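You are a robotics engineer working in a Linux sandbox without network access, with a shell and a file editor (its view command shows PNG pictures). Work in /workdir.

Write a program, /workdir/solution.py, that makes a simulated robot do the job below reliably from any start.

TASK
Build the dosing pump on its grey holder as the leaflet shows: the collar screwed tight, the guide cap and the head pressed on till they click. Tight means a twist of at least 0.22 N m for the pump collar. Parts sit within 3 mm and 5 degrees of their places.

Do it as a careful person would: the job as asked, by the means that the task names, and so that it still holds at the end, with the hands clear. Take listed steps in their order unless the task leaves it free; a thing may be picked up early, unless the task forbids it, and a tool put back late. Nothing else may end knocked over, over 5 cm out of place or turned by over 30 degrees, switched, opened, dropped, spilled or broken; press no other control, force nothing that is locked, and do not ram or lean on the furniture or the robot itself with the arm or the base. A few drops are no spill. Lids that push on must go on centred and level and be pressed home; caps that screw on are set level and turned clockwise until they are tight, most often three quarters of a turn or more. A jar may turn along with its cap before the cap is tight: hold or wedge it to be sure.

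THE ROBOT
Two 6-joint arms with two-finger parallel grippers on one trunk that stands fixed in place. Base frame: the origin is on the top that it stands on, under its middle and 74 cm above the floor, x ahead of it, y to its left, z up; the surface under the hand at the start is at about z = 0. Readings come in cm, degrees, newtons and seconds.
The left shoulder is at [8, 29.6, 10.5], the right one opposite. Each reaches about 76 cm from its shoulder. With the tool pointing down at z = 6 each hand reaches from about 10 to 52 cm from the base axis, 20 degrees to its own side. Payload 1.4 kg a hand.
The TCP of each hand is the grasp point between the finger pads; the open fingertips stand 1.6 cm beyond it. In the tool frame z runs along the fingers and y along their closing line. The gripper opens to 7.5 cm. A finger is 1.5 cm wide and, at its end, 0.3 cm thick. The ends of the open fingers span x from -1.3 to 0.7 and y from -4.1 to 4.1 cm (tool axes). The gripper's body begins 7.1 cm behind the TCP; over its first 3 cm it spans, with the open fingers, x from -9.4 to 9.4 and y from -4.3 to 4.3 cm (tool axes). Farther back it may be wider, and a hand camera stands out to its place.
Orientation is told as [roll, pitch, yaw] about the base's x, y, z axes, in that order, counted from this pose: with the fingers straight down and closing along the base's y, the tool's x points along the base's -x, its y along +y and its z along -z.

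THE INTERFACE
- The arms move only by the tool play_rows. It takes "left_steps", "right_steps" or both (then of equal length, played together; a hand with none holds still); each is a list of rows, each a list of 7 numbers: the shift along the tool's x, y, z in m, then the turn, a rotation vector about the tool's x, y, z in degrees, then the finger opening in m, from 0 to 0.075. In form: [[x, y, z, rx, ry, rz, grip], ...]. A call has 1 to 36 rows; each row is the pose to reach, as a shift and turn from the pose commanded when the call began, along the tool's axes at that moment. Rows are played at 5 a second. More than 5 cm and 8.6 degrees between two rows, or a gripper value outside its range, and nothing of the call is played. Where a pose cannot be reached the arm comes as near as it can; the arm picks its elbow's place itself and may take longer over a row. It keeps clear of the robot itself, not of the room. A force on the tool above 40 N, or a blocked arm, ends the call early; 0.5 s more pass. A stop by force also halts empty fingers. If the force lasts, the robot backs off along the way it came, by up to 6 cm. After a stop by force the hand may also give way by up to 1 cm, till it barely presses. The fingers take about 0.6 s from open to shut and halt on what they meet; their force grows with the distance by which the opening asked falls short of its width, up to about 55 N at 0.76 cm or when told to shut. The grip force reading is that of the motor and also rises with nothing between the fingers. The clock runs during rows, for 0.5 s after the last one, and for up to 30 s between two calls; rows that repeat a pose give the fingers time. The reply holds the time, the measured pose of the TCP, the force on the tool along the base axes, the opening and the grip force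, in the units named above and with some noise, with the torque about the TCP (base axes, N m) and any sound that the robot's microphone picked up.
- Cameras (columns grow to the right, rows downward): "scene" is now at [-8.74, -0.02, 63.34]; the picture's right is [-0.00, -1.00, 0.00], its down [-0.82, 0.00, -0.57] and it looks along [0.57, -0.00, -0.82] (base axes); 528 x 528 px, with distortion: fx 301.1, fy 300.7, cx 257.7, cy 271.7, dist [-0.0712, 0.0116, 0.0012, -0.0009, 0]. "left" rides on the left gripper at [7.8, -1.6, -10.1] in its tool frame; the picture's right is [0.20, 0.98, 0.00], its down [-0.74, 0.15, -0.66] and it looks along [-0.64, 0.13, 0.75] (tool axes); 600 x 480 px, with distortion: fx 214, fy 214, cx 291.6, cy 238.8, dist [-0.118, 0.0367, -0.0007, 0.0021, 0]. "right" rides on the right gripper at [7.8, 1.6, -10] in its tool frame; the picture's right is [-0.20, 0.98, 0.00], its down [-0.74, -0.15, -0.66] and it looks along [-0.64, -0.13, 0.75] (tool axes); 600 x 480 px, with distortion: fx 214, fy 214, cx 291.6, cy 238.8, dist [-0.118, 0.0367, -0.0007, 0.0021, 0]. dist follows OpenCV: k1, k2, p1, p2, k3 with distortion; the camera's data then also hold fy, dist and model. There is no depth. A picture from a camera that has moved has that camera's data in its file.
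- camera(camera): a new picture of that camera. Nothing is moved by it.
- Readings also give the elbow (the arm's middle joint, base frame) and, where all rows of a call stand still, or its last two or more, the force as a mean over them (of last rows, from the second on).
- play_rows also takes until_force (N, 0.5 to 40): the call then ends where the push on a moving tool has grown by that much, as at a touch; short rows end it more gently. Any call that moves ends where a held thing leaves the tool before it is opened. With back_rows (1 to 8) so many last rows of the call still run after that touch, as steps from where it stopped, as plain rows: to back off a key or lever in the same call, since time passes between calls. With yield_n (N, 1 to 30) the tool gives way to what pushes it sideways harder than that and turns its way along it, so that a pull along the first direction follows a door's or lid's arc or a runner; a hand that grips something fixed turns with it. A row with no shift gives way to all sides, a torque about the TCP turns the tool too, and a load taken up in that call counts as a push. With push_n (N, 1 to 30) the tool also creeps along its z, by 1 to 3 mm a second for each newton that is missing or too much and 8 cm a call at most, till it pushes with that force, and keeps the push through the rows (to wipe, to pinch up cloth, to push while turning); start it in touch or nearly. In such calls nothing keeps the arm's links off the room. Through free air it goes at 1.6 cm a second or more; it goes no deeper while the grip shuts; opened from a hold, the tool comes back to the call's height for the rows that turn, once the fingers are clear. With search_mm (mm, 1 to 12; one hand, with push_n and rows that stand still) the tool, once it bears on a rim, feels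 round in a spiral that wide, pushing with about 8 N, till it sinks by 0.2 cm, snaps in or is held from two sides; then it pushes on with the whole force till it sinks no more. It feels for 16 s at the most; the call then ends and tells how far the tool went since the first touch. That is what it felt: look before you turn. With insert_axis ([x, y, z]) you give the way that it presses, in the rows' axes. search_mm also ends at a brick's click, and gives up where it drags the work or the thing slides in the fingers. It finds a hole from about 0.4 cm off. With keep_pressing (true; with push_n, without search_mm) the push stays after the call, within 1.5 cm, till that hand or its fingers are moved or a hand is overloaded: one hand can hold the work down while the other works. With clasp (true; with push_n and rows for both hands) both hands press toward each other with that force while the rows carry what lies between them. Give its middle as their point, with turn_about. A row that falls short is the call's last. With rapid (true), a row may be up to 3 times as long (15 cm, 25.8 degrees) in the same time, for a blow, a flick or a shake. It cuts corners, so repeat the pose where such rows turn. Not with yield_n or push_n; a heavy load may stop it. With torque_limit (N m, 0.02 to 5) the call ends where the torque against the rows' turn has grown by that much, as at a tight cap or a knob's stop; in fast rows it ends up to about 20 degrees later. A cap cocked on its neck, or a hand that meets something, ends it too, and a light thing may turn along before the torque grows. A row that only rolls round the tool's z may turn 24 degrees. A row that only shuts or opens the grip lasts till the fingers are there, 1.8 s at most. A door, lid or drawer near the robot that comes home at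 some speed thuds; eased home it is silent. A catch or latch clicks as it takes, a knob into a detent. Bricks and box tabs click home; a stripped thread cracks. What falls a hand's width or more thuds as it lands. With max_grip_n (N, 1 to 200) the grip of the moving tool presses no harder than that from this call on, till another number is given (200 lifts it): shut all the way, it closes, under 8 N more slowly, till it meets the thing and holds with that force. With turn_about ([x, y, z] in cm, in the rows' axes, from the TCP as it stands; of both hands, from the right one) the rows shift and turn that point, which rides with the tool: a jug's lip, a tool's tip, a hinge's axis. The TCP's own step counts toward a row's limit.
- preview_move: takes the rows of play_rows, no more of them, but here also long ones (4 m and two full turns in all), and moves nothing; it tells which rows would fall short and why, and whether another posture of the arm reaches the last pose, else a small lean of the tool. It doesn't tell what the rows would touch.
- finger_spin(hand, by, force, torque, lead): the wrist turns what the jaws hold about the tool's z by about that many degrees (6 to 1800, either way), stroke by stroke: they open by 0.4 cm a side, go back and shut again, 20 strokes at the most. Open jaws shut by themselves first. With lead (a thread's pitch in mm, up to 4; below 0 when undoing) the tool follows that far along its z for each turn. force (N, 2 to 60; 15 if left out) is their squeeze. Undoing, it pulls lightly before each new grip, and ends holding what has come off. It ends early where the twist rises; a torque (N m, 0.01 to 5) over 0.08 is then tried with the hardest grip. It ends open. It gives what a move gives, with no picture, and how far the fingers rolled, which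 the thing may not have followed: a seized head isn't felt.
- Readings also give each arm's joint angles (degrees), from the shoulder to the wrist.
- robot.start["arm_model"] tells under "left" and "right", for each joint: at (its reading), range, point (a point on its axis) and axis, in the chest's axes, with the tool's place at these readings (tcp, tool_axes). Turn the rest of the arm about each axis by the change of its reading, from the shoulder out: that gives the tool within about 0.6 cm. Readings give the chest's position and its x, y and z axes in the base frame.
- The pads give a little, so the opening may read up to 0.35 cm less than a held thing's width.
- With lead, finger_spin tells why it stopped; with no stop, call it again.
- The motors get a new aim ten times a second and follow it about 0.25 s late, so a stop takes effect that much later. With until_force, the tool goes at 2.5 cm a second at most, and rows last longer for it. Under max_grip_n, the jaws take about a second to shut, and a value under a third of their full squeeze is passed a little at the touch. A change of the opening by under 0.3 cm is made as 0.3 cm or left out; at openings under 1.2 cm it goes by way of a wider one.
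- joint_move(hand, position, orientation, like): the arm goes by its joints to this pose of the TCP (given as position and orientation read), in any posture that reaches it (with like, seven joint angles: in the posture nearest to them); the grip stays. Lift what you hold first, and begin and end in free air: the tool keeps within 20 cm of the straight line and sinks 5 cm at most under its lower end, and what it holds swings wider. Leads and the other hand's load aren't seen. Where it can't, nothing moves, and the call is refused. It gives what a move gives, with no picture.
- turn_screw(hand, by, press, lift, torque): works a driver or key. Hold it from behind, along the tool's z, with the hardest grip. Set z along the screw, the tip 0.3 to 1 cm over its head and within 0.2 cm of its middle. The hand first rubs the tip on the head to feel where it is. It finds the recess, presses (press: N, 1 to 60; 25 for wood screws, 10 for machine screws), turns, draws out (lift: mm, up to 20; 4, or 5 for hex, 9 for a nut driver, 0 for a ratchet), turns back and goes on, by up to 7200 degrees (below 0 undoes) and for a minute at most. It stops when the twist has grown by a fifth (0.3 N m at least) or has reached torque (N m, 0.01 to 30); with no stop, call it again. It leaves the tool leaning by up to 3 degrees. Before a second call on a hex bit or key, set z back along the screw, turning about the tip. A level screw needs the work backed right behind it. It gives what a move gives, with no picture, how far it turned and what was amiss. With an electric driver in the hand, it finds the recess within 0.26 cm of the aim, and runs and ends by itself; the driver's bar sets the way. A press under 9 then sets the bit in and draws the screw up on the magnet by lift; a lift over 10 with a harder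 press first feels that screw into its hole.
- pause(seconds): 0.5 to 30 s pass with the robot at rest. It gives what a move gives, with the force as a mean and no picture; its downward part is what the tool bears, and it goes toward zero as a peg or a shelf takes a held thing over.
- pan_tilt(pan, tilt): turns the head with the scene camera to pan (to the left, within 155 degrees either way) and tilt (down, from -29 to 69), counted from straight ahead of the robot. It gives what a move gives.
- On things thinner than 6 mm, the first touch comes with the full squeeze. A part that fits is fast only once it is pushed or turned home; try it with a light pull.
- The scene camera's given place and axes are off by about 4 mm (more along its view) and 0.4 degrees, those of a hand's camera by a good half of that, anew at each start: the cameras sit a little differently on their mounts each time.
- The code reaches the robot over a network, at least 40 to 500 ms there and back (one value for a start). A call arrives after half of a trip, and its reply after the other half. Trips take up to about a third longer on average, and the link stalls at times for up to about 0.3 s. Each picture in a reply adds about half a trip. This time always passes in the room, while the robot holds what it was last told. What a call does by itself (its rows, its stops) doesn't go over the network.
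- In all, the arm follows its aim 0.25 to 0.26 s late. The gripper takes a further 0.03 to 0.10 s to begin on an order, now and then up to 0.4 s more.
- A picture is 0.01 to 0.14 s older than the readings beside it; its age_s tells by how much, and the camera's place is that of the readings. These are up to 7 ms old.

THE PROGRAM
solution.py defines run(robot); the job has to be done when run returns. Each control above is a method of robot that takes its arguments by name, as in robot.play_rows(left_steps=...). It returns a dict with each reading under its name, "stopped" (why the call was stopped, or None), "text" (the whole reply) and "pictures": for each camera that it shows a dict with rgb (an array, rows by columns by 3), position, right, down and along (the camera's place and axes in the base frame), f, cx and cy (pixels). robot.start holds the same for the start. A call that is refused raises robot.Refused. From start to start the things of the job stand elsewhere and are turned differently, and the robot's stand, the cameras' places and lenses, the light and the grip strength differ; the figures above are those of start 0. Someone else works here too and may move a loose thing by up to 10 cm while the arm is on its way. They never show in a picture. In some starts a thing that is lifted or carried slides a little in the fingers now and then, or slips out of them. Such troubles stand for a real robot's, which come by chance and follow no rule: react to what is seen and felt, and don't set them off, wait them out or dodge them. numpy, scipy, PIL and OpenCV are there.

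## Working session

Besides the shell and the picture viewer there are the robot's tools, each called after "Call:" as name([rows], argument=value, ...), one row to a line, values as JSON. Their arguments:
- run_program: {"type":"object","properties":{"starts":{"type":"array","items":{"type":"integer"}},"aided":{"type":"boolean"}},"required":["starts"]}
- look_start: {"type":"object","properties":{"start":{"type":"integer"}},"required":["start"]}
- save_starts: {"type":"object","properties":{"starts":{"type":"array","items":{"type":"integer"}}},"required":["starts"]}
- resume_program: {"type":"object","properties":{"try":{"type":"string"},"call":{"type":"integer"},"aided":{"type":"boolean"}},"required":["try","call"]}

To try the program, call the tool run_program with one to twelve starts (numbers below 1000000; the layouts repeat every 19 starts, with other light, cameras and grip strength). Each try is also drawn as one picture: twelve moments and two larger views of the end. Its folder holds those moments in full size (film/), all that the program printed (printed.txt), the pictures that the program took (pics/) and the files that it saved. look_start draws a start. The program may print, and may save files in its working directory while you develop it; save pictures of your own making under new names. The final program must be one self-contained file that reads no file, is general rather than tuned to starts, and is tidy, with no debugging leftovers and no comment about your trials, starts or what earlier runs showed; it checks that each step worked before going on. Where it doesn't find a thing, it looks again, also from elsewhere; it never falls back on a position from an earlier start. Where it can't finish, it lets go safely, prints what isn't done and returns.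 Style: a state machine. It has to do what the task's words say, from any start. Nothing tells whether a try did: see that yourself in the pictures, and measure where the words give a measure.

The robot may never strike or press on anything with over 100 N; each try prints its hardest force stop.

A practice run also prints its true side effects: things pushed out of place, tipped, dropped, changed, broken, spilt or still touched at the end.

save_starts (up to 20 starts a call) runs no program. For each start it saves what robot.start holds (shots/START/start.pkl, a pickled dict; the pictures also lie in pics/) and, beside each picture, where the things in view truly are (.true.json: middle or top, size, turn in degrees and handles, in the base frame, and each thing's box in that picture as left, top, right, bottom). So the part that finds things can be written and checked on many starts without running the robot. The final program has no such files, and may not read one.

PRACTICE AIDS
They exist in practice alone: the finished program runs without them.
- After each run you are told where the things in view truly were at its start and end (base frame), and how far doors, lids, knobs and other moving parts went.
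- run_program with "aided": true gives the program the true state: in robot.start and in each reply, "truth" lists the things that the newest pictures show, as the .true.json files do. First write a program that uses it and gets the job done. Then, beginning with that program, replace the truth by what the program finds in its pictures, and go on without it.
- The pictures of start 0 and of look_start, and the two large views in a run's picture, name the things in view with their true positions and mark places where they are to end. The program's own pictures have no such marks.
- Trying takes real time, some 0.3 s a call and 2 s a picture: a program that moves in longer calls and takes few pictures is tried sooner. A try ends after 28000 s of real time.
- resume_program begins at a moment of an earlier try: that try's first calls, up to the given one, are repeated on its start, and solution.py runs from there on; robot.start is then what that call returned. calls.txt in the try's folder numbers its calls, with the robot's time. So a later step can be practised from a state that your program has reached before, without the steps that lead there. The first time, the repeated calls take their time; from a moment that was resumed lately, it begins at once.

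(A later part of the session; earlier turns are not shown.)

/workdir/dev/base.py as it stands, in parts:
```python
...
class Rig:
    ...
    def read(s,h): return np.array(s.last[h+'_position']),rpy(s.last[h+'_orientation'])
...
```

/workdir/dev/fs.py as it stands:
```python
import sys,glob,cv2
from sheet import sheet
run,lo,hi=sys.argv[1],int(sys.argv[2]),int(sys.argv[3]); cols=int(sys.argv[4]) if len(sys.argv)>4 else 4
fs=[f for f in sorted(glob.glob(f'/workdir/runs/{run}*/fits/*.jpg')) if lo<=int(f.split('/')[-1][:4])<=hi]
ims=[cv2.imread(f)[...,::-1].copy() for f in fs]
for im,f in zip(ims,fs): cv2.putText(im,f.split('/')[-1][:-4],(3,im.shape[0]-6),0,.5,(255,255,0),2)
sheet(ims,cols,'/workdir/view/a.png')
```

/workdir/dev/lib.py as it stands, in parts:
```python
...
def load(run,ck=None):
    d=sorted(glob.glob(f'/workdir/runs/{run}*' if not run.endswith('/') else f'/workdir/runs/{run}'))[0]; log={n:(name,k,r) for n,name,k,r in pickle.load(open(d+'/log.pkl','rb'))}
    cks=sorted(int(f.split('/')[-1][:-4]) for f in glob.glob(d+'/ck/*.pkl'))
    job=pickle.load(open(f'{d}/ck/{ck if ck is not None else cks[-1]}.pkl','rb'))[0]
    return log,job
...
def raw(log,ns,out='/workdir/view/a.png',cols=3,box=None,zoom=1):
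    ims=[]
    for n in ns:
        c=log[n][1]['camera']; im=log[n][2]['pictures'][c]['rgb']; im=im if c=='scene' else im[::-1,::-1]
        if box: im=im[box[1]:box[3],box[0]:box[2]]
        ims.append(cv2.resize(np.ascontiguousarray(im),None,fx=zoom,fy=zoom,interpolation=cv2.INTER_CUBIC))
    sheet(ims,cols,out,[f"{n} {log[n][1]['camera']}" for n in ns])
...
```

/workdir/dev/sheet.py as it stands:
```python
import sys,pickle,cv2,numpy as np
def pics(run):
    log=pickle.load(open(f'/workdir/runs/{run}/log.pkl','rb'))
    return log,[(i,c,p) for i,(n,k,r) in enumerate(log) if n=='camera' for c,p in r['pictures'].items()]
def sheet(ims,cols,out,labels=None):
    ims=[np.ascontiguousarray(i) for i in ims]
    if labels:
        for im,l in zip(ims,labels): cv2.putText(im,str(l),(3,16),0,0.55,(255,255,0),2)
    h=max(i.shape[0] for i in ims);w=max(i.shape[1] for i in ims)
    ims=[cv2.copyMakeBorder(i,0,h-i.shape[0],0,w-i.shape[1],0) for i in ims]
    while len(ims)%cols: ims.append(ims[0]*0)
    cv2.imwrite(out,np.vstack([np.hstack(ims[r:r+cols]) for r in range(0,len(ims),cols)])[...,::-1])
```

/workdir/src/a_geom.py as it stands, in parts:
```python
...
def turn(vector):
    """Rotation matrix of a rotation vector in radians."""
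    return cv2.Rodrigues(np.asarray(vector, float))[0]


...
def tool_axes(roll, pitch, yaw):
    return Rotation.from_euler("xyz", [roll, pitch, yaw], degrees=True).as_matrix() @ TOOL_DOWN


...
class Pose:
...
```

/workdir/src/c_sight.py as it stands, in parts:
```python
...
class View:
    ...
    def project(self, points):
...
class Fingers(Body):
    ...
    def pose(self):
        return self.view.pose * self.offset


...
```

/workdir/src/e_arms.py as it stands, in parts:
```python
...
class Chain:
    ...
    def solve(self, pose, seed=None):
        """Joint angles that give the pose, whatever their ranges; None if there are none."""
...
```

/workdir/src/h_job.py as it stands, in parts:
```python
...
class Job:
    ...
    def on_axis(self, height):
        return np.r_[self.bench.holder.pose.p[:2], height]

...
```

```bash
cd /workdir/dev; grep -n -A45 "find_barrel" ../runs/025_start21/out.txt | head -60 | cut -c1-220; python fs.py 025_start21 70 110 4
```

```text
54:== 68 t=110.8 cpu=27 find_barrel
55-  scan 1 cap(41,-30)94 cage(31,-9)93 head(26,-20)89 coll(40,-11)83 pist(32,-27)90 ball(24,23)88 spri(39,22)83 barr(44,6)57
56-== 71 t=119.2 cpu=30 approach_barrel
57-  grasp left [-32.71  22.     5.72   0.  ] radial -33
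58-== 72 t=126.2 cpu=30 pick_barrel
59-  part [44.06  5.37 -0.  ] sup 0.61 toolerr [ 0.39 -0.04  3.79] true [44.3, 5.3, 4.2] tilt 0 z [0.0, 8.4]
60-     slide err [-0.    0.07 -0.35]
61-  part [44.05  5.37 -0.  ] sup 0.71 toolerr [0.05 0.07 1.47] true [44.3, 5.3, 4.2] tilt 0 z [0.0, 8.4]
62-     slide err [-0.04 -0.03 -0.36]
63-  part [44.04  5.37 -0.  ] sup 0.75 toolerr [ 0.02 -0.02  0.35] true [44.3, 5.3, 4.2] tilt 0 z [0.0, 8.4]
64-     slide err [-0.08  0.01 -0.24]
65-  part [44.03  5.37 -0.  ] sup 0.75 toolerr [-0.05 -0.02 -0.22] true [44.3, 5.3, 4.2] tilt 0 z [0.0, 8.4]
66-  grip (0, 25) 3.49 21.3
67-     slide err [-0.17  0.07 -0.41]
68-== 81 t=137.0 cpu=31 carry_barrel
69-== 83 t=144.0 cpu=32 align_barrel
70-  held [-0.37  0.06 10.55] tilt 3.6 yaw -11 sup [0.66 0.74] in [3.32 0.01 8.87] o 3.46 F [3.6, -2.8, 2.3] true [32.9, 0.1, 14.6] tilt 3 z [10.2, 19.0]
71-     slide err [0.26 0.29 0.28]
72-  held [ 0.12 -0.09  9.81] tilt 3.0 yaw -11 sup [0.78 0.85] in [3.28 0.02 9.1 ] o 3.46 F [3.5, -2.7, 2.9] true [33.2, 0.1, 14.0] tilt 3 z [9.7, 18.3]
73-     slide err [0.12 0.17 0.11]
74-  held [-0.15 -0.16  8.98] tilt 2.5 yaw -11 sup [0.75 0.74] in [3.28 0.02 9.11] o 3.46 F [-0.5, 0.2, 1.3] true [33.0, -0.1, 13.2] tilt 2 z [8.8, 17.5]
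75-     nudge err [0.16 0.14]
76-     nudge err [-0.67 -0.24]
77-     nudge err [-0.01  0.08]
78-     nudge err [-0.07 -0.03]
79-  held [-0.24 -0.17  9.17] tilt 7.8 yaw -11 sup [0.82 0.78] in [3.29 0.03 9.11] o 3.46 F [-2.9, 1.9, -2.4] true [33.2, 0.2, 13.3] tilt 8 z [8.8, 17.9]
80-     nudge err [0.12 0.1 ]
81-     nudge err [-0.22 -0.28]
82-     nudge err [0.01 0.26]
83-     nudge err [-0.23 -0.14]
84-  held [-0.22 -0.15  9.74] tilt 13.6 yaw -11 sup [0.77 0.78] in [3.29 0.03 9.11] o 3.46 F [-3.6, 1.5, -2.0] true [33.5, 0.5, 13.9] tilt 14 z [9.1, 18.6]
85-     nudge err [0.12 0.1 ]
86-     nudge err [-0.02 -0.13]
87-     nudge err [0.   0.28]
88-   [107 play_rows] stopped in row 3 (left hand): the held thing left the tool; the commanded pose is now the measured one ['stopped in row 3 (left hand): the held thing left the tool; the commanded pose is now the mea
89-     nudge err [ 0.   -0.46]
90-align (barrel): it has slipped out
91-== 108 t=171.8 cpu=36 recover_barrel
92-  grip (5.720000000000001,) 5.73 0.0
93:== 109 t=173.2 cpu=36 find_barrel
94-  scan 1 cap(41,-30)94 cage(31,-9)93 head(26,-20)89 coll(40,-11)83 pist(32,-27)90 ball(24,23)88 spri(39,22)84
95-== 112 t=180.7 cpu=40 look_around_barrel
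96-  scan 9 cap(41,-30)94 cage(31,-9)93 head(26,-20)89 coll(40,-11)83 pist(32,-27)90 ball(24,23)88 spri(39,22)83
97-look_around (barrel): it is nowhere to be seen
98-== 131 t=215.6 cpu=49 recover_barrel
99-  grip (5.73,) 5.73 0.1
100:== 132 t=221.6 cpu=49 find_barrel
101-  scan 1 cap(41,-30)94 cage(31,-9)93 head(26,-20)89 coll(40,-11)83 pist(32,-27)90 ball(24,23)89 spri(39,22)83
102-== 133 t=221.6 cpu=52 look_around_barrel
103-  scan 9 cap(41,-30)94 cage(31,-9)93 head(26,-20)89 coll(40,-11)83 pist(32,-27)90 ball(24,23)88 spri(39,22)83
104-look_around (barrel): it is nowhere to be seen
105-== 152 t=256.6 cpu=60 recover_barrel
106-  grip (5.73,) 5.73 0.1
107:== 153 t=262.7 cpu=60 find_barrel
108-  scan 1 cap(41,-30)94 cage(31,-9)93 head(26,-20)89 coll(40,-11)83 pist(32,-27)90 ball(24,23)88 spri(39,22)83
109-== 154 t=262.7 cpu=63 look_around_barrel
110-  scan 9 cap(41,-30)94 cage(31,-9)93 head(26,-20)89 coll(40,-11)83 pist(32,-27)90 ball(24,24)87 spri(39,22)84
111-look_around (barrel): it is nowhere to be seen
112-== 173 t=297.1 cpu=72 recover_barrel
113-  grip (5.73,) 5.73 0.0
```

View /workdir/view/a.png

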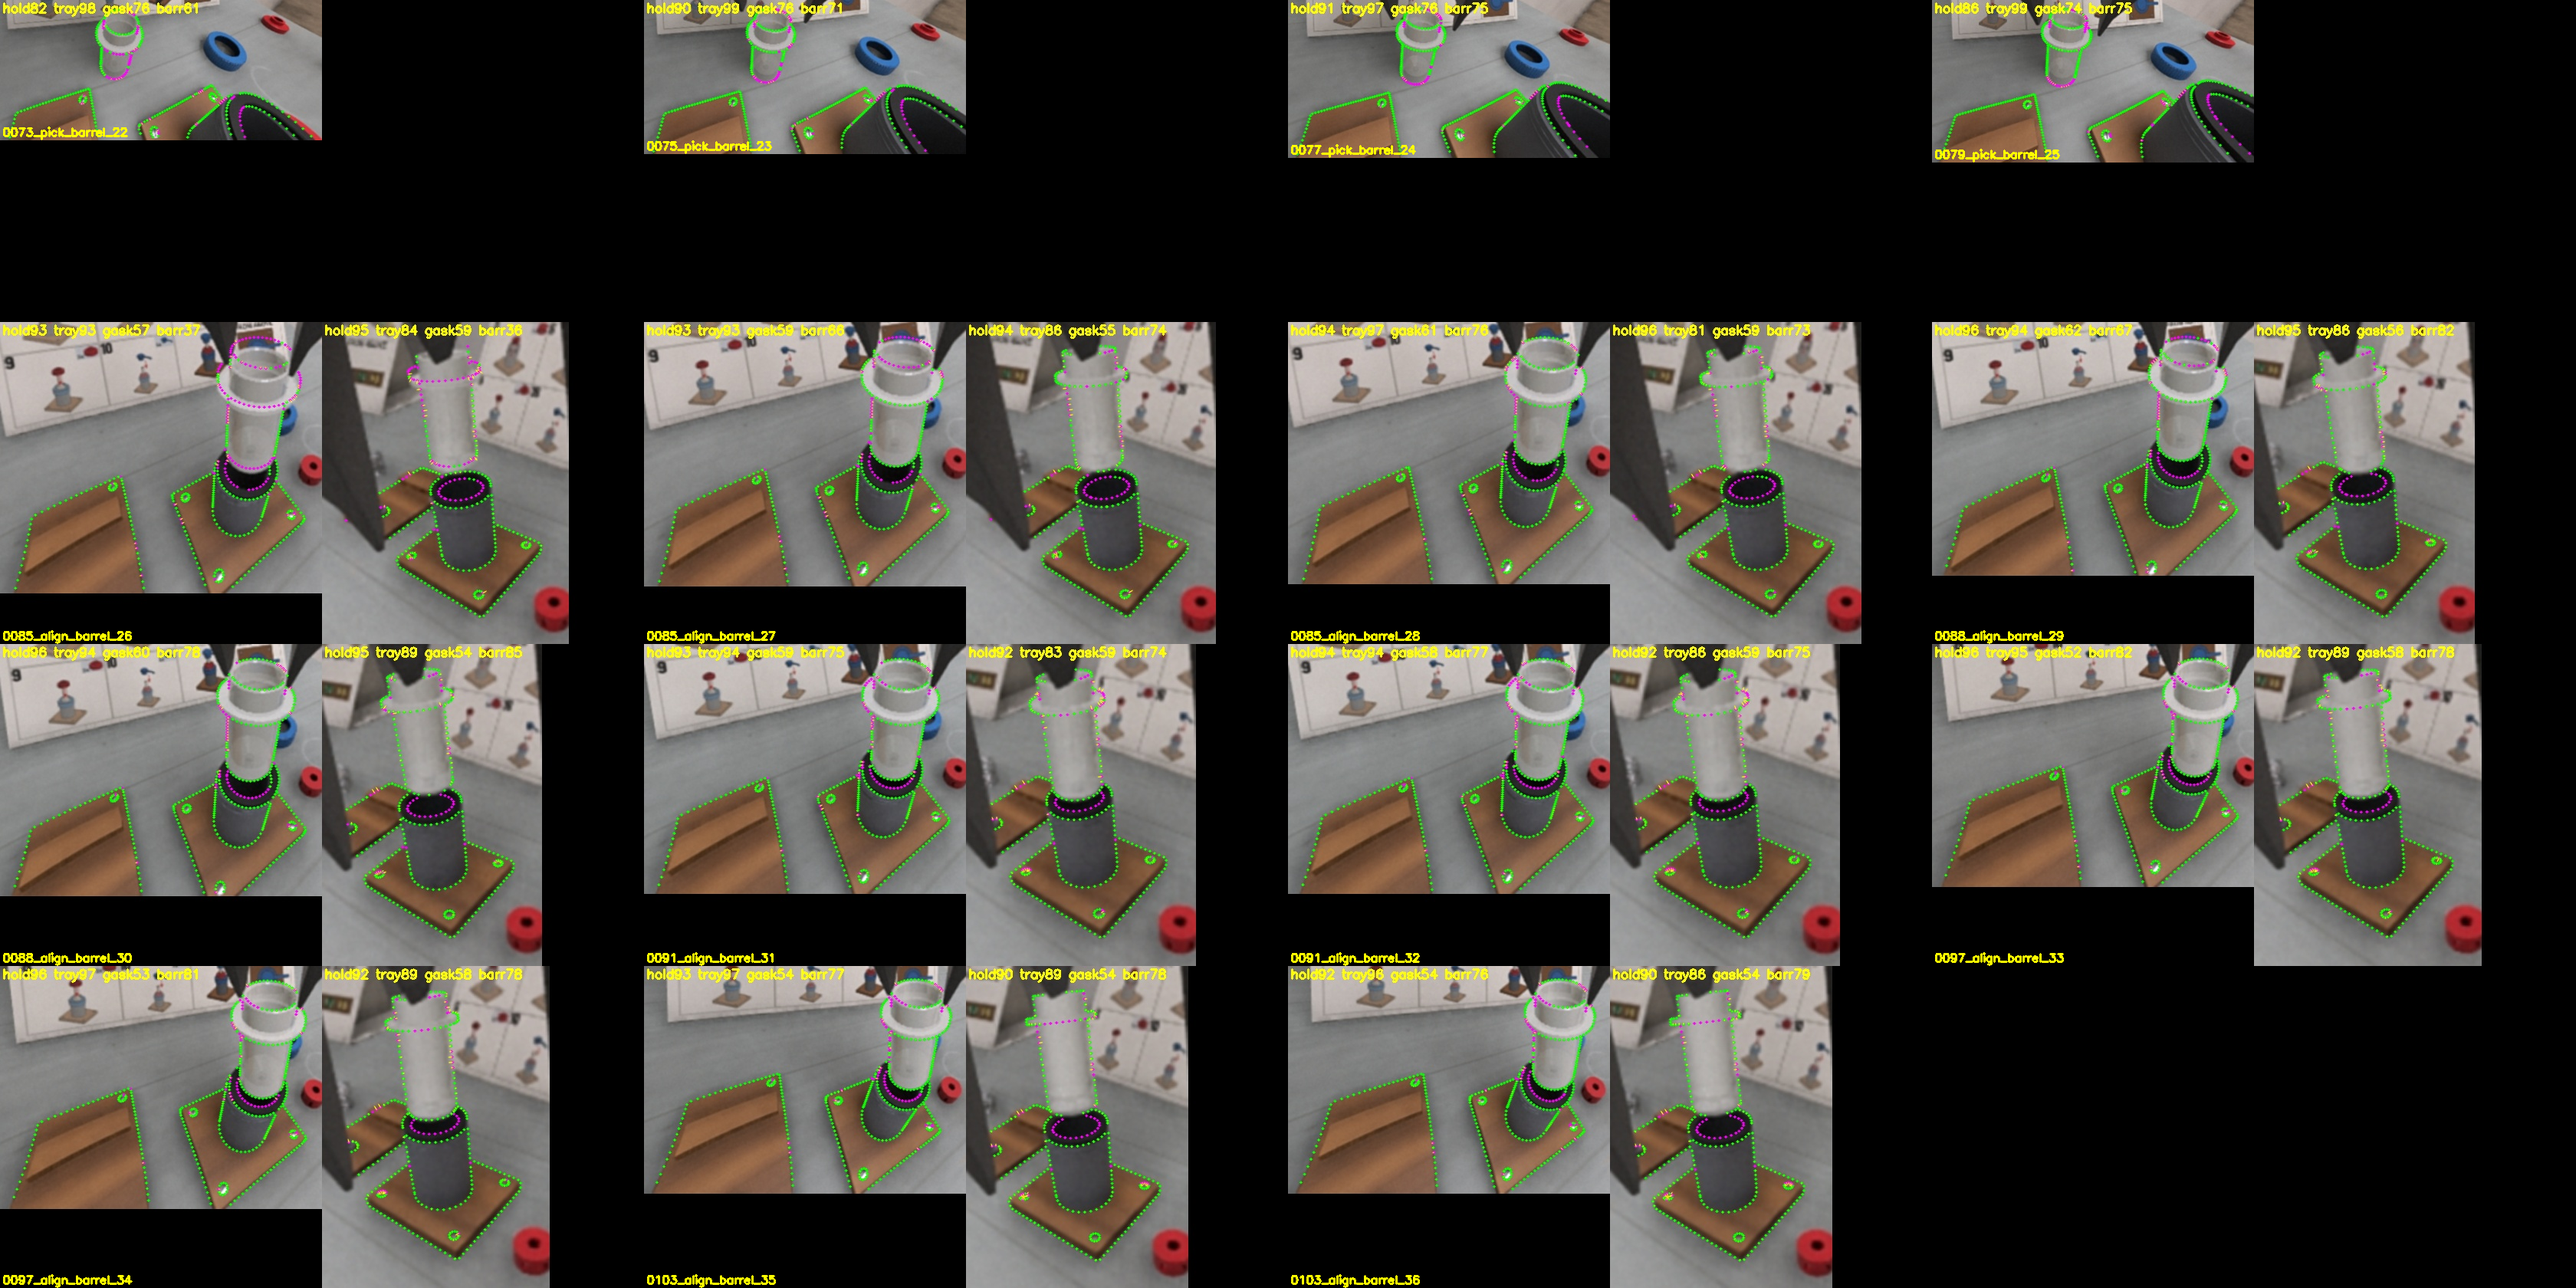

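```bash
cd /workdir/dev; cat sheet.py; grep -A28 "find_barrel" ../runs/025_start22/out.txt | head -64 | cut -c1-170; grep -B1 -A22 "find_collar" ../runs/025_start24/out.txt | head -32 | cut -c1-170; grep -A40 "find_head" ../runs/025_start20/out.txt | grep -v slide | head -30 | cut -c1-170
```

```text
import sys,pickle,cv2,numpy as np
def pics(run):
    log=pickle.load(open(f'/workdir/runs/{run}/log.pkl','rb'))
    return log,[(i,c,p) for i,(n,k,r) in enumerate(log) if n=='camera' for c,p in r['pictures'].items()]
def sheet(ims,cols,out,labels=None):
    ims=[np.ascontiguousarray(i) for i in ims]
    if labels:
        for im,l in zip(ims,labels): cv2.putText(im,str(l),(3,16),0,0.55,(255,255,0),2)
    h=max(i.shape[0] for i in ims);w=max(i.shape[1] for i in ims)
    ims=[cv2.copyMakeBorder(i,0,h-i.shape[0],0,w-i.shape[1],0) for i in ims]
    while len(ims)%cols: ims.append(ims[0]*0)
    cv2.imwrite(out,np.vstack([np.hstack(ims[r:r+cols]) for r in range(0,len(ims),cols)])[...,::-1])
== 62 t=99.2 cpu=28 find_barrel
  scan 1 cap(26,-17)95 cage(42,-4)94 coll(42,6)89 head(40,-24)85 ball(33,24)85 pist(14,-7)84 spri(55,38)74 barr(19,27)74
== 65 t=107.7 cpu=31 approach_barrel
  grasp right [77.39 42.    5.72  0.  ] radial 78
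== 66 t=119.8 cpu=33 pick_barrel
  part [18.51 27.97  0.  ] sup 0.93 toolerr [-0.03 -0.66  5.04] true [18.8, 27.7, 4.2] tilt 0 z [0.0, 8.4]
     slide err [0.04 0.17 1.05]
  part [18.35 27.88  0.  ] sup 0.06 toolerr [0.22 0.23 2.99] true [18.8, 27.7, 4.2] tilt 0 z [0.0, 8.4]
pick (barrel): it is not where it was seen
== 69 t=122.0 cpu=34 recover_barrel
  grip (5.720000000000001,) 5.7 0.1
== 70 t=123.2 cpu=34 find_barrel
  scan 1 cap(26,-17)94 cage(42,-4)94 coll(42,6)88 head(41,-24)85 ball(33,24)85 pist(14,-7)83 spri(55,38)74
== 72 t=129.7 cpu=37 look_around_barrel
  scan 9 cap(26,-17)95 cage(42,-4)94 coll(42,6)89 head(41,-24)86 ball(33,24)84 pist(14,-7)84 spri(55,38)74
look_around (barrel): it is nowhere to be seen
== 91 t=163.0 cpu=45 recover_barrel
  grip (5.720000000000001,) 5.7 0.1
== 92 t=168.6 cpu=45 find_barrel
  scan 1 cap(26,-17)95 cage(42,-4)94 coll(42,6)89 head(41,-24)85 ball(33,24)85 pist(14,-7)84 spri(55,38)74
== 93 t=168.6 cpu=48 look_around_barrel
  scan 9 cap(26,-17)95 cage(42,-4)94 coll(42,6)89 head(41,-24)85 ball(33,24)84 pist(14,-7)84 spri(55,38)74 barr(18,28)80
== 112 t=202.0 cpu=57 approach_barrel
  grasp right [107.85  42.     5.72   0.  ] radial 78
== 113 t=215.8 cpu=60 pick_barrel
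  part [18.15 28.   -0.  ] sup 0.57 toolerr [-0.04 -0.45  5.25] true [18.8, 27.7, 4.2] tilt 0 z [0.0, 8.4]
     slide err [-0.01 -0.08 -1.14]
  part [18.12 27.87  0.  ] sup 0.26 toolerr [0.03 0.02 0.57] true [18.8, 27.7, 4.2] tilt 0 z [0.0, 8.4]
pick (barrel): it is not where it was seen
== 116 t=218.3 cpu=60 recover_barrel
  grip (5.720000000000001,) 5.7 0.1
== 117 t=219.6 cpu=60 find_barrel
  scan 1 cap(26,-17)95 cage(42,-4)94 coll(42,6)89 head(41,-24)86 ball(33,24)84 pist(14,-7)84 spri(55,38)74
== 119 t=225.5 cpu=64 look_around_barrel
  scan 9 cap(26,-17)94 cage(42,-4)94 coll(42,6)89 head(41,-24)86 ball(33,24)84 pist(14,-7)84 spri(43,-11)56
look_around (barrel): it is nowhere to be seen
== 138 t=259.0 cpu=76 recover_barrel
  grip (5.720000000000001,) 5.7 0.1
== 139 t=267.9 cpu=76 find_barrel
  scan 1 cap(26,-17)95 cage(42,-4)94 coll(42,6)89 head(41,-24)85 ball(33,24)84 pist(14,-7)84 spri(55,38)74
== 140 t=267.9 cpu=78 look_around_barrel
  scan 9 cap(26,-17)95 cage(42,-4)94 coll(42,6)89 head(41,-24)86 ball(33,24)84 pist(14,-7)84 spri(55,38)74 barr(18,27)84
== 159 t=300.7 cpu=86 approach_barrel
   [160 play_rows] None ['right hand out of reach, approached as far as the arm can: row 30 (row 30: the arm would meet the other arm; short by 0.4 cm and 0.0 degrees)']
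  grasp right [47.77 42.    5.72  0.  ] radial 78
== 161 t=315.0 cpu=89 pick_barrel
  part [18.55 28.03  0.  ] sup 0.82 toolerr [-0.47 -0.89  5.31] true [18.8, 27.6, 4.2] tilt 0 z [0.0, 8.4]
   [163 play_rows] None ['right hand out of reach, approached as far as the arm can: row 2 (row 2: the arm would meet the other arm; short by 1.6 cm and 1.0 degrees)']
pick (barrel): the right arm fell short
== 164 t=317.1 cpu=89 recover_barrel
  grip (5.720000000000001,) 5.7 0.1
== 165 t=318.0 cpu=89 find_barrel
  scan 1 cap(26,-17)95 cage(42,-4)94 coll(42,6)88 head(41,-24)85 ball(33,24)85 pist(14,-7)84 spri(55,38)74 barr(19,28)84
== 167 t=324.7 cpu=92 approach_barrel
  grasp right [77.79 42.    5.72  0.  ] radial 79
== 168 t=337.9 cpu=95 pick_barrel
  part [18.63 27.98  0.  ] sup 0.14 toolerr [-1.05  0.37  4.09] true [18.8, 27.6, 4.2] tilt 0 z [0.0, 8.4]
pick (barrel): it is not where it was seen
== 169 t=337.9 cpu=96 recover_barrel
  grip (5.720000000000001,) 5.7 0.1
== 170 t=339.2 cpu=96 find_barrel
  scan 1 cap(26,-17)95 cage(42,-4)94 coll(42,6)89 head(41,-24)85 ball(33,24)85 pist(14,-7)84 spri(55,38)74
== 172 t=345.6 cpu=99 look_around_barrel
  scan 9 cap(26,-17)95 cage(42,-4)94 coll(42,6)89 head(41,-24)85 ball(33,24)84 pist(14,-7)83 spri(55,38)74 barr(18,27)58
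== 291 t=524.9 cpu=90 done_piston
== 291 t=524.9 cpu=90 find_collar
  scan 1 cap(42,-11)97 head(46,-32)87 coll(22,-10)79
== 294 t=536.5 cpu=92 approach_collar
  grasp right [51.91 22.    7.5   0.  ] radial 52
== 295 t=543.2 cpu=92 pick_collar
  part [ 24.08 -10.43   0.  ] sup 0.06 toolerr [-2.04  0.75  4.25] true [28.3, -10.3, 1.1] tilt 0 z [0.0, 2.1]
pick (collar): it is not where it was seen
== 296 t=543.2 cpu=93 recover_collar
  grip (7.5,) 7.49 0.1
     slide err [-0.05 -0.16  0.03]
== 298 t=547.6 cpu=93 find_collar
  scan 1 cap(42,-11)97 head(46,-32)87 coll(29,-10)78
== 300 t=551.8 cpu=95 approach_collar
  grasp right [25.7 22.   7.5  0. ] radial 41
== 301 t=558.2 cpu=95 pick_collar
  part [ 28.67 -10.32  -0.  ] sup 0.99 toolerr [ 0.18 -0.21  4.37] true [28.3, -10.3, 1.1] tilt 0 z [0.0, 2.1]
     slide err [-0.01 -0.1  -0.08]
  part [ 28.66 -10.31  -0.  ] sup 0.98 toolerr [ 0.03 -0.14  1.94] true [28.3, -10.3, 1.1] tilt 0 z [0.0, 2.1]
     slide err [-0.1  -0.06 -0.04]
  part [ 28.66 -10.3   -0.  ] sup 0.98 toolerr [-0.1  -0.07  0.66] true [28.3, -10.3, 1.1] tilt 0 z [0.0, 2.1]
     slide err [ 0.01 -0.09  0.01]
  part [ 28.65 -10.29  -0.  ] sup 0.96 toolerr [-0.04 -0.05 -0.  ] true [28.3, -10.3, 1.1] tilt 0 z [0.0, 2.1]
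  grip (0, 25) 5.62 24.5
     slide err [-0.06 -0.04 -0.29]
== 310 t=572.8 cpu=97 carry_collar
== 312 t=580.9 cpu=97 align_collar
  held [ 0.23  0.05 18.59] tilt 0.6 yaw 22 sup [0.84 0.53] in [ 0.49 -0.03  2.35] o 5.62 F [-2.4, -3.1, -3.4] true [33.1, 0.1, 19.7] tilt 0 z [18.7, 20.8]
     slide err [ 0.03 -0.07 -0.34]
  held [-0.   -0.02 16.59] tilt 1.2 yaw 22 sup [0.85 0.54] in [ 0.5  -0.02  2.35] o 5.62 F [3.2, 4.0, 2.5] true [32.9, 0.0, 17.7] tilt 1 z [16.6, 18.8]
     slide err [ 0.01  0.09 -0.38]
  held [ 0.01  0.07 11.57] tilt 0.5 yaw 22 sup [0.8  0.66] in [ 0.5  -0.02  2.35] o 5.62 F [2.6, 3.5, 1.5] true [32.9, 0.1, 12.7] tilt 1 z [11.6, 13.8]
== 428 t=714.0 cpu=140 find_head
  scan 1 head(35,-16)88
== 431 t=724.1 cpu=142 approach_head
  grasp right [40.93 22.    6.16  0.  ] radial 26
== 432 t=738.5 cpu=151 pick_head
  part [ 34.66 -16.2    0.  ] sup 0.96 toolerr [-0.   -0.17  4.47] true [35.4, -14.2, 1.5] tilt 0 z [0.0, 2.9] yaw 70.0
  part [ 34.64 -16.2    0.  ] sup 0.95 toolerr [0.03 0.02 1.94] true [35.4, -14.2, 1.5] tilt 0 z [0.0, 2.9] yaw 70.0
  part [ 34.64 -16.22  -0.  ] sup 0.95 toolerr [-0.01  0.01  0.65] true [35.4, -14.2, 1.5] tilt 0 z [0.0, 2.9] yaw 70.0
  part [ 34.65 -16.24   0.  ] sup 0.94 toolerr [0.   0.02 0.07] true [35.4, -14.2, 1.5] tilt 0 z [0.0, 2.9] yaw 70.0
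  grip (0, 40) 3.85 33.8
== 441 t=750.7 cpu=153 put_down_head
  grip (5.46,) 5.45 0.0
== 445 t=761.6 cpu=154 find_head
  scan 1 head(30,-19)88
== 447 t=768.0 cpu=155 approach_head
  grasp right [-35.76  27.     6.16   0.  ] radial 26
== 448 t=773.2 cpu=155 pick_head
  part [ 30.21 -19.11  -0.  ] sup 0.91 toolerr [-0.12  0.15  4.32] true [27.9, -18.4, 1.5] tilt 0 z [0.0, 2.9] yaw 148.0
  part [ 30.25 -19.21  -0.  ] sup 0.87 toolerr [0.06 0.1  2.09] true [27.9, -18.4, 1.5] tilt 0 z [0.0, 2.9] yaw 148.0
  part [ 30.19 -19.15   0.  ] sup 0.85 toolerr [-0.02 -0.02  0.6 ] true [27.9, -18.4, 1.5] tilt 0 z [0.0, 2.9] yaw 148.0
  part [ 30.18 -19.13  -0.  ] sup 0.83 toolerr [ 0.07 -0.04  0.06] true [27.9, -18.4, 1.5] tilt 0 z [0.0, 2.9] yaw 148.0
  grip (0, 40) 3.85 34.4
== 457 t=784.0 cpu=156 carry_head
Traceback (most recent call last):
  File "/workdir/dev/harness.py", line 55, in drive
    nxt=job.advance(getattr(job,name)) if hasattr(job,'advance') else getattr(job,name)()
        ~~~~~~~~~~~^^^^^^^^^^^^^^^^^^^
  File "/workdir/src/h_job.py", line 188, in advance
    return state()
  File "/workdir/src/h_job.py", line 317, in carry
```

```bash
cd /workdir/dev; cat > sheet.py <<'E'
import sys,pickle,cv2,numpy as np
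def pics(run):
    log=pickle.load(open(f'/workdir/runs/{run}/log.pkl','rb'))
    return log,[(i,c,p) for i,(n,k,r) in enumerate(log) if n=='camera' for c,p in r['pictures'].items()]
def sheet(ims,cols,out,labels=None,maxw=1300):
    ims=[np.ascontiguousarray(i) for i in ims]
    if labels:
        for im,l in zip(ims,labels): cv2.putText(im,str(l),(3,16),0,0.55,(255,255,0),2)
    h=max(i.shape[0] for i in ims);w=max(i.shape[1] for i in ims)
    ims=[cv2.copyMakeBorder(i,0,h-i.shape[0],0,w-i.shape[1],0) for i in ims]
    while len(ims)%cols: ims.append(ims[0]*0)
    im=np.vstack([np.hstack(ims[r:r+cols]) for r in range(0,len(ims),cols)])[...,::-1]
    k=min(1,maxw/im.shape[1],(1.1e6/im.shape[0]/im.shape[1])**.5)
    cv2.imwrite(out,cv2.resize(im,None,fx=k,fy=k,interpolation=cv2.INTER_AREA) if k<1 else im)
E
cat > t18.py <<'E'
from lib import *
log,job=load('025_start21/',83); a=job.arms[0]
print(a.chain.range.tolist(), a.chain.points)
for n in range(86,108):
    name,k,r=log[n]
    if name=='play_rows':
        job.link.reading=r; print(n,len(k['left_steps']),a.q,r['left_position'],r['left_opening'],r['left_force'])
E
python t18.py; grep held ../runs/025_start21/out.txt | head -6 | cut -c1-190; python fs.py 025_start22 66 68 2
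```

```text
[[-148.0, 173.0], [-88.0, 118.0], [2.0, 175.0], [-88.0, 88.0], [2.0, 178.0], [-118.0, 118.0]] [[ 5.99 30.01  6.42]
 [ 7.99 29.98 10.51]
 [ 9.81 29.96 36.85]
 [35.01 29.62 35.92]
 [38.96 29.57 28.52]
 [35.02 29.57 24.99]]
86 5 [49.49 15.93 69.97 64.09 89.54 -0.62] [32.86, -1.57, 20.62] 3.46 [3.5, -2.7, 2.9]
89 6 [49.82 16.99 70.46 63.95 89.61  0.01] [32.72, -1.82, 19.64] 3.46 [-0.5, 0.2, 1.3]
92 3 [48.8  16.76 70.79 63.76 88.77 -0.79] [33.11, -1.42, 19.64] 3.46 [-0.7, -0.6, -0.8]
93 3 [47.87 16.63 71.03 64.   85.41 -0.73] [32.75, -1.48, 19.61] 3.46 [-3.1, 3.2, -4.1]
94 5 [46.72 16.56 71.14 63.63 84.94 -1.57] [33.4, -1.06, 19.65] 3.46 [-2.7, 3.0, -3.2]
95 3 [45.76 16.44 71.2  63.55 83.16 -1.71] [33.54, -0.93, 19.75] 3.46 [-2.9, 1.9, -2.4]
98 4 [44.65 16.41 71.23 63.51 82.36 -2.07] [33.98, -0.53, 19.78] 3.46 [-2.2, 2.0, -2.5]
99 3 [43.68 16.25 71.46 63.27 79.62 -2.32] [33.93, -0.57, 19.89] 3.46 [-3.1, 2.4, -3.4]
100 4 [42.57 16.12 71.52 63.74 79.04 -2.7 ] [34.25, 0.03, 19.91] 3.46 [-2.4, 1.3, -1.3]
101 3 [41.46 16.08 71.55 63.54 76.17 -2.99] [34.29, -0.0, 20.09] 3.46 [-3.6, 1.5, -2.0]
104 4 [40.44 15.94 71.67 63.44 75.46 -3.2 ] [34.67, 0.39, 20.17] 3.46 [-2.7, 2.2, -1.5]
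105 3 [39.39 15.88 71.82 63.27 73.17 -3.18] [34.75, 0.47, 20.3] 3.46 [-3.0, 2.7, -1.8]
106 3 [38.39 15.85 71.84 63.86 72.36 -3.3 ] [34.91, 0.97, 20.29] 3.46 [-4.5, 1.7, -1.8]
107 3 [37.37 16.37 70.91 63.71 69.46 -3.26] [35.15, 0.69, 20.7] 1.06 [-0.4, -0.6, 0.4]
  held [ 0.08 -0.1  10.31] tilt 10.7 yaw 57 sup [0.92 0.98] in [ 0.33 -2.15  1.51] o 0.45 F [2.7, -2.1, 1.1] true [33.1, -0.1, 10.6] tilt 11 z [9.9, 11.3]
  held [-0.02 -0.14  9.54] tilt 2.8 yaw 56 sup [0.72 0.79] in [ 0.34 -2.15  1.52] o 0.45 F [2.4, -3.7, 1.1] true [33.0, -0.2, 9.8] tilt 3 z [9.5, 10.1]
  held [-0.15 -0.13  8.6 ] tilt 2.7 yaw 56 sup [0.61 0.5 ] in [ 0.34 -2.16  1.53] o 0.45 F [3.2, -2.4, 0.4] true [32.9, -0.1, 8.8] tilt 3 z [8.5, 9.1]
  held [-0.23 -0.19  8.58] tilt 5.8 yaw 56 sup [0.61 0.52] in [ 0.35 -2.15  1.55] o 0.45 F [-1.8, 1.7, -0.8] true [32.8, -0.2, 8.9] tilt 5 z [8.4, 9.3]
  held [-0.02 -0.02  8.69] tilt 9.4 yaw 57 sup [0.63 0.53] in [ 0.37 -2.15  1.56] o 0.45 F [-3.7, 1.9, -1.7] true [33.0, 0.0, 9.0] tilt 8 z [8.4, 9.6]
  held [-0.15 -0.13  8.07] tilt 6.5 yaw 50 sup [0.53 0.48] in [ 0.47 -2.12  1.75] o 0.45 F [-4.2, 3.9, 1.8] true [32.9, -0.2, 8.4] tilt 4 z [8.0, 8.8]
```

View /workdir/view/a.png

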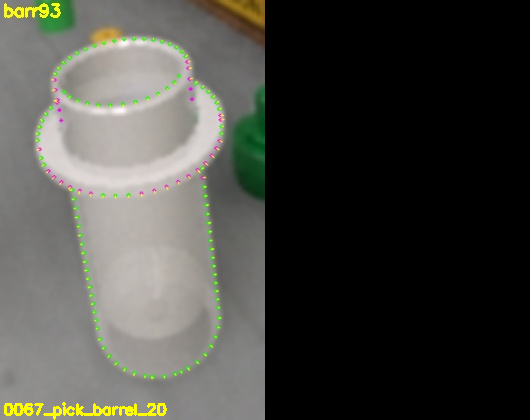

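```bash
cd /workdir/dev; cat > t18.py <<'E'
from lib import *
import sys
for run in sys.argv[1:]:
  log,job=load(run+'/',0)
  for a in job.arms:
    cmd=None; last=None; L=[]; notes=[]
    for n in sorted(log):
        name,k,r=log[n]
        if name=='joint_move' and k['hand']==a.hand:
            cmd=Pose(k['position'],tool_axes(*k['orientation'])); job.link.reading=r; last=a.q; notes.append((n,(a.chain.solve(cmd,a.q)-a.q).round(1).tolist()))
        if name=='play_rows' and a.hand+'_steps' in k:
            row=np.array(k[a.hand+'_steps'][-1]); cmd=cmd*Pose(row[:3]*100,turn(np.radians(row[3:6])))
            job.link.reading=r; q=a.q; qc=a.chain.solve(cmd,q)
            if qc is not None and not r['stopped']: L.append(np.r_[n,qc-q,q-last])
            last=q
    L=np.array(L)
    print(run,a.hand,notes[:1])
    for lo,hi in((0,40),(40,110),(110,250),(250,600)):
        M=L[(L[:,0]>=lo)&(L[:,0]<hi)]
        if len(M)>3: print('  ',lo,' '.join('%5.2f/%5.2f'%tuple(np.median(M[s*M[:,7+j]>1.5,1+j]) if (s*M[:,7+j]>1.5).any() else np.nan for s in(1,-1)) for j in range(6)))
E
python t18.py 025_start21 025_start24 025_start25 025_start20
```

```text
025_start21 left [(1, [-0.1, -0.0, 0.0, 0.0, 0.0, -0.1])]
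   0  0.29/-0.56  1.11/-0.69  0.57/-0.91  0.70/-0.46 -0.57/-0.67 -0.86/ 0.15
   40  1.67/ 1.81 -0.07/-1.69  1.50/-0.14  0.25/-1.41  2.71/ 2.17  0.68/  nan
   110  0.34/-0.38  0.50/-0.35  0.60/-0.87  0.69/-0.66  0.57/  nan  0.42/ 0.14
025_start21 right [(4, [-0.0, 0.0, -0.0, 0.0, 0.0, -0.0])]
   0  0.35/-0.31  0.87/-0.60  0.64/-1.11  0.81/-0.68   nan/-0.66   nan/-0.23
   110  0.15/ 0.16  0.65/-0.91  1.75/ 0.04 -0.17/-1.84   nan/ 0.38  0.06/ 0.34
025_start24 left [(1, [0.0, -0.0, 0.0, -0.0, 0.0, -0.1])]
   0  0.23/-0.23  1.15/-0.53  0.83/-1.31  0.95/-0.81   nan/-0.57   nan/-0.40
   40  0.37/-1.11  1.05/-0.81  0.89/-0.83  0.56/-1.05  0.75/  nan  0.40/  nan
   110  0.25/-0.32  0.89/-0.52  0.89/-1.55  0.96/-1.04   nan/  nan -0.25/-0.65
   250  0.71/-0.64  0.70/-0.49  0.45/-1.20  0.99/-1.02 -0.31/ 0.03   nan/  nan
025_start24 right [(4, [-0.0, -0.0, 0.0, -0.0, 0.0, -0.0])]
   0  0.47/-0.07  0.71/-0.52  0.72/-1.37  1.10/-1.01   nan/  nan   nan/-0.49
   110  0.12/-0.39  0.89/-0.20  0.68/-1.41  0.81/-0.93  0.83/-0.42  0.47/-0.68
   250  0.21/-0.39  0.93/-0.99  1.11/-0.98  0.77/-0.93  0.62/-0.69  0.71/-0.79
025_start25 left [(1, [-0.1, -0.0, 0.0, -0.0, -0.0, 0.0])]
   0  0.08/-0.07  0.69/-0.30  0.91/-0.91  0.40/-0.70   nan/  nan   nan/  nan
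   40  0.21/-0.50  0.66/-1.59  0.82/-1.05  0.64/-0.77   nan/  nan   nan/  nan
   110  0.37/-0.33  0.70/-0.56  0.89/-1.34  0.71/-0.74   nan/  nan   nan/  nan
   250 -0.09/-0.70  0.63/-0.38  0.74/-1.18  0.45/-1.06   nan/  nan   nan/  nan
025_start25 right [(4, [0.0, 0.0, 0.0, 0.0, 0.0, 0.0])]
   0  0.36/-0.38  0.85/-0.77  0.73/-1.31  1.00/-0.57   nan/-0.76  0.42/-0.04
   40  0.46/-0.60  1.25/-0.88  0.94/-1.32  0.73/-1.03  0.25/  nan  0.18/  nan
   110  0.11/-0.33  0.86/-0.48  0.68/-1.11  0.78/-0.63   nan/  nan -0.17/-0.25
   250  0.14/-0.02  0.92/-0.57  0.77/-0.92  0.64/-0.75  1.34/-0.71  0.69/-0.65
025_start20 left [(1, [0.0, -0.0, 0.0, -0.0, 0.0, -0.1])]
   0  0.29/-0.21  0.87/-0.44  0.74/-1.23  0.78/-0.95  0.10/-0.12 -0.11/-0.63
   40  0.32/-0.24  1.03/-1.15  0.69/-1.49  1.06/-1.06  0.02/-0.42  0.35/-0.59
   110  0.31/-0.40  1.28/-0.48  0.73/-1.48  1.02/-0.81 -0.39/-0.47  0.11/-0.56
   250  0.22/-0.37  0.83/-0.37  0.48/-1.25  0.82/-0.68 -0.42/ 0.15  0.03/-0.30
025_start20 right [(4, [0.0, 0.0, 0.0, 0.0, 0.0, 0.0])]
   0  0.40/-0.18  1.11/-0.56  0.85/-1.21  0.91/-0.54 -0.89/ 0.07 -0.83/-0.29
   110  0.33/-0.48  0.77/-0.35  1.00/-1.14  0.82/-0.69 -0.72/-0.25 -0.52/ 0.00
   250  0.38/-0.33  0.74/-0.79  0.83/-1.33  0.88/-0.85  0.64/-0.74  0.53/-0.67
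```

```bash
cd /workdir/dev; cat > t19.py <<'E'
from lib import *
import sys
run,hand,lo,hi=sys.argv[1],sys.argv[2],int(sys.argv[3]),int(sys.argv[4])
log,job=load(run+'/',0); a=[a for a in job.arms if a.hand==hand][0]
for n in sorted(log):
    name,k,r=log[n]
    if name=='joint_move' and k['hand']==a.hand: cmd=Pose(k['position'],tool_axes(*k['orientation'])); print(n,'anchor')
    if name=='play_rows' and a.hand+'_steps' in k:
        row=np.array(k[a.hand+'_steps'][-1]); cmd=cmd*Pose(row[:3]*100,turn(np.radians(row[3:6])))
        job.link.reading=r; q=a.q; qc=a.chain.solve(cmd,q)
        if lo<=n<=hi: print(n,len(k[a.hand+'_steps']),q.round(0),(qc-q).round(1),[l[:200] for l in r['text'].split('\n') if 'joints' in l or 'row' in l])
E
python t19.py 025_start21 left 10 52; python t19.py 025_start21 right 45 125
```

```text
1 anchor
10 15 [ 48. -11.  98.  71.  90.   1.] [ 0.2  0.7 -0.9 -0.3 -0.  -0.9] ["left joints allow a turn about the tool's z of: [120.0, -120.0]"]
12 8 [40. 16. 71. 72. 92. -0.] [-0.6  0.9 -0.7  0.5  0.6  0.3] ["left joints allow a turn about the tool's z of: [120.0, -120.0]"]
14 6 [51. 22. 75. 68. 91. -1.] [ 0.3  1.3  0.2 -0.4 -0.2 -0.7] ["left joints allow a turn about the tool's z of: [120.0, -120.0]"]
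16 7 [64. 10. 80. 63. 92. -0.] [ 0.3 -0.8  0.4 -0.6  0.2  0.1] ["left joints allow a turn about the tool's z of: [120.0, -120.0]"]
18 17 [-13. -33.  99.  78.  91.  -3.] [-0.9 -0.6  1.1  0.5 -0.3  0.2] ["left joints allow a turn about the tool's z of: [130.0, -140.0]"]
30 22 [ 25.  19.  92.  53.  72. -64.] [ 0.5  1.3 -1.3 -0.5 -0.7 -0.6] ["left joints allow a turn about the tool's z of: [50.0, -190.0]"]
32 7 [ 24.  19.  97.  48.  71. -65.] [-0.3  1.4  0.3 -0.4 -0.9 -0.6] ["left joints allow a turn about the tool's z of: [50.0, -190.0]"]
34 5 [ 24.  21.  99.  45.  71. -65.] [-0.4  1.   0.9 -1.  -0.7 -0.4] ["left joints allow a turn about the tool's z of: [50.0, -190.0]"]
36 4 [ 24.  20. 100.  43.  71. -65.] [-0.2 -0.7  0.9 -0.9 -0.4  0.4] ["left joints allow a turn about the tool's z of: [50.0, -190.0]"]
38 2 [ 24.  20. 100.  43.  71. -65.] [-0.2 -0.7  0.6 -0.4 -0.5  0.4] ["left joints allow a turn about the tool's z of: [50.0, -190.0]"]
39 7 [ 24.  19.  93.  52.  71. -65.] [-0.2 -1.2 -1.5  0.9 -0.2  0.2] ["left joints allow a turn about the tool's z of: [50.0, -190.0]"]
40 15 [47. 17. 86. 50. 90. -4.] [ 0.7 -1.5  1.1 -0.9  1.1  0.7] ["left joints allow a turn about the tool's z of: [110.0, -120.0]"]
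44 9 [52. 16. 88. 48. 99. -4.] [ 1.8 -1.5  1.7 -1.4  3.5  0.7] ["left joints allow a turn about the tool's z of: [0.0, -120.0]"]
47 5 [52. 16. 91. 46. 99. -3.] [ 1.6 -1.3  1.3 -1.2  3.6  0.6] ["left joints allow a turn about the tool's z of: [0.0, -120.0]"]
50 4 [51. 16. 91. 46. 98. -4.] [ 0.7 -0.5  0.3 -0.4  2.  -0.4] ["left joints allow a turn about the tool's z of: [10.0, -120.0]"]
51 3 [51. 16. 91. 45. 97. -4.] [ 0.7 -0.2  0.  -1.1  2.1 -0.1] ["left joints allow a turn about the tool's z of: [10.0, -120.0]"]
52 3 [50. 16. 91. 45. 96. -4.] [ 0.8 -0.1  0.  -0.5  2.3 -0. ] ["left joints allow a turn about the tool's z of: [20.0, -120.0]"]
108 anchor
4 anchor
70 15 [-18. -30. 101.  78.  86.  -1.] [-0.3 -0.6 -1.   0.8 -0.4  0. ] ["right joints allow a turn about the tool's z of: [140.0, -130.0]"]
83 15 [ 47. -11. 103.  68.  87.   1.] [ 0.2  0.4  1.1 -1.   0.5  0. ] ["right joints allow a turn about the tool's z of: [120.0, -130.0]"]
111 15 [-19. -30. 100.  79.  85.  -1.] [ 0.7 -1.   0.  -0.1  0.4  0.3] ["right joints allow a turn about the tool's z of: [140.0, -130.0]"]
123 18 [ 64. -26. 108.  78.  86.   1.] [ 0.1  0.9  1.4 -1.5  0.9 -0.2] ["right joints allow a turn about the tool's z of: [130.0, -130.0]"]
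125 10 [ 28. -25. 108.  78.  86.   0.] [ 0.   0.3  1.5 -2.   0.9 -0.3] ["right joints allow a turn about the tool's z of: [130.0, -130.0]"]
```

```bash
cd /workdir/dev; cat > t20.py <<'E'
from lib import *
log,job=load('025_start22/',0)
raw(log,[67,69,114,116],cols=4,box=(150,60,450,400))
print([(n,log[n][2]['time_s']) for n in (1,2,3,4)], )
log,job=load('025_start21/',0); print([(n,log[n][2]['time_s']) for n in (107,108,109)])
E
python t20.py
```

```text
[(1, 0.8), (2, 3.6), (3, 5.4), (4, 6.2)]
[(107, 170.9), (108, 171.8), (109, 173.2)]
```

View /workdir/view/a.png

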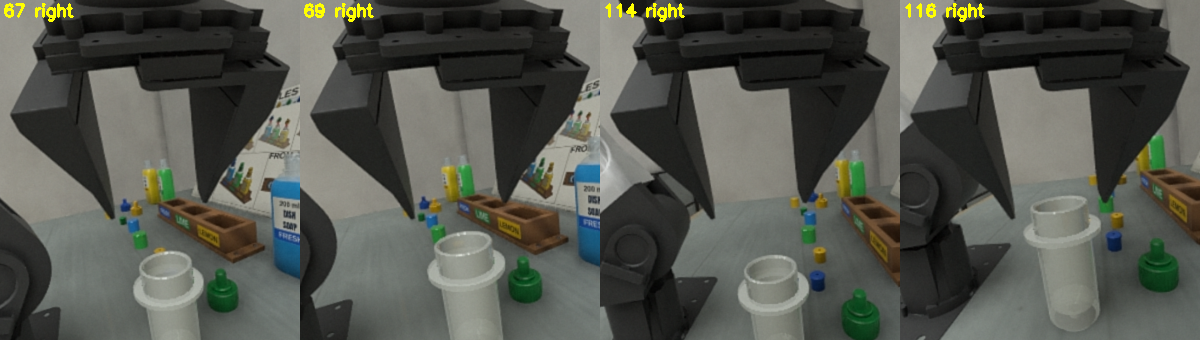

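```bash
cd /workdir/dev; python fs.py 025_start22 69 116 3; cat > t20.py <<'E'
from lib import *
log,job=load('025_start22/',0)
for n in (66,68,113,115): r=log[n][2]; print(n,r['right_position'],r['right_orientation'],r['right_force'],r['left_force'],r['left_position'],r['time_s'])
for n in (67,69,114,116): p=log[n][2]['pictures']['right']; print(n,p['position'],p['along'],p.get('age_s'))
E
python t20.py
```

```text
66 [17.8, 28.36, 15.24] [-5.0, -45.9, 84.4] [-1.3, -6.7, -2.2] [1.4, -0.2, 1.6] [23.33, 35.03, 24.6] 119.8
68 [17.87, 29.2, 13.28] [-5.3, -47.0, 84.7] [0.8, 1.0, 1.4] [0.4, -0.8, 1.6] [23.32, 35.04, 24.59] 122.0
113 [17.88, 28.78, 15.28] [-8.5, -45.1, 117.1] [-1.5, -4.9, -1.3] [0.9, -0.3, -0.7] [23.32, 34.86, 24.82] 215.8
115 [17.93, 29.23, 10.86] [-7.3, -43.3, 116.7] [1.8, 6.9, 1.3] [0.9, -0.4, -0.7] [23.32, 34.86, 24.83] 218.3
67 [14.07 16.18 16.56] [ 0.29  0.95 -0.05] 0.02
69 [14.14 16.97 14.35] [ 0.29  0.96 -0.03] 0.039
114 [20.72 16.38 16.72] [-0.22  0.97 -0.06] 0.046
116 [20.89 16.89 12.67] [-0.23  0.97 -0.09] 0.042
```

View /workdir/view/a.png

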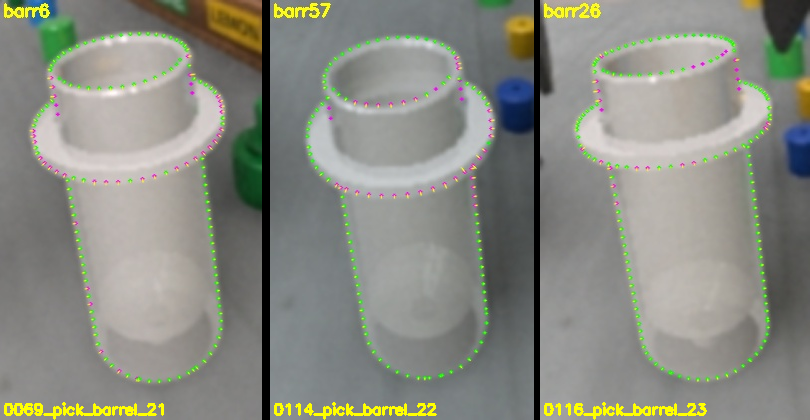

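```bash
cd /workdir/dev; cat > t21.py <<'E'
from lib import *
import re
ims=[];lab=[]
for run in sys.argv[1:]:
    txt=open(f'/workdir/runs/{run}/out.txt').read()
    for n,part in re.findall(r'== (\d+) t=\S+ cpu=\S+ done_(ball|cage|spring)',txt):
        job=pickle.load(open(f'/workdir/runs/{run}/ck/{n}.pkl','rb'))[0]
        v,share=job.peeked; c=v.project(job.on_axis(10.15)).astype(int)
        im=np.clip(v.colour*150,0,255).astype(np.uint8)[c[1]-45:c[1]+45,c[0]-45:c[0]+45]
        im=cv2.resize(im,None,fx=3,fy=3,interpolation=cv2.INTER_CUBIC)
        for z in (3,):
            u=(v.project(job.on_axis(z))-c+45.5)*3; cv2.circle(im,tuple(u.astype(int)),2,(0,255,0),-1)
        ims.append(im); lab.append(f'{part} {share:.2f} '+str((v.pose.p-job.on_axis(0)).round(1)))
sheet(ims,3,'/workdir/view/a.png',lab)
E
python t21.py 025_start20 025_start24 025_start25
```

```text
Traceback (most recent call last):
  File "/workdir/dev/t21.py", line 10, in <module>
    im=cv2.resize(im,None,fx=3,fy=3,interpolation=cv2.INTER_CUBIC)
cv2.error: OpenCV(4.12.0) /io/opencv/modules/imgproc/src/resize.cpp:4208: error: (-215:Assertion failed) !ssize.empty() in function 'resize'
```

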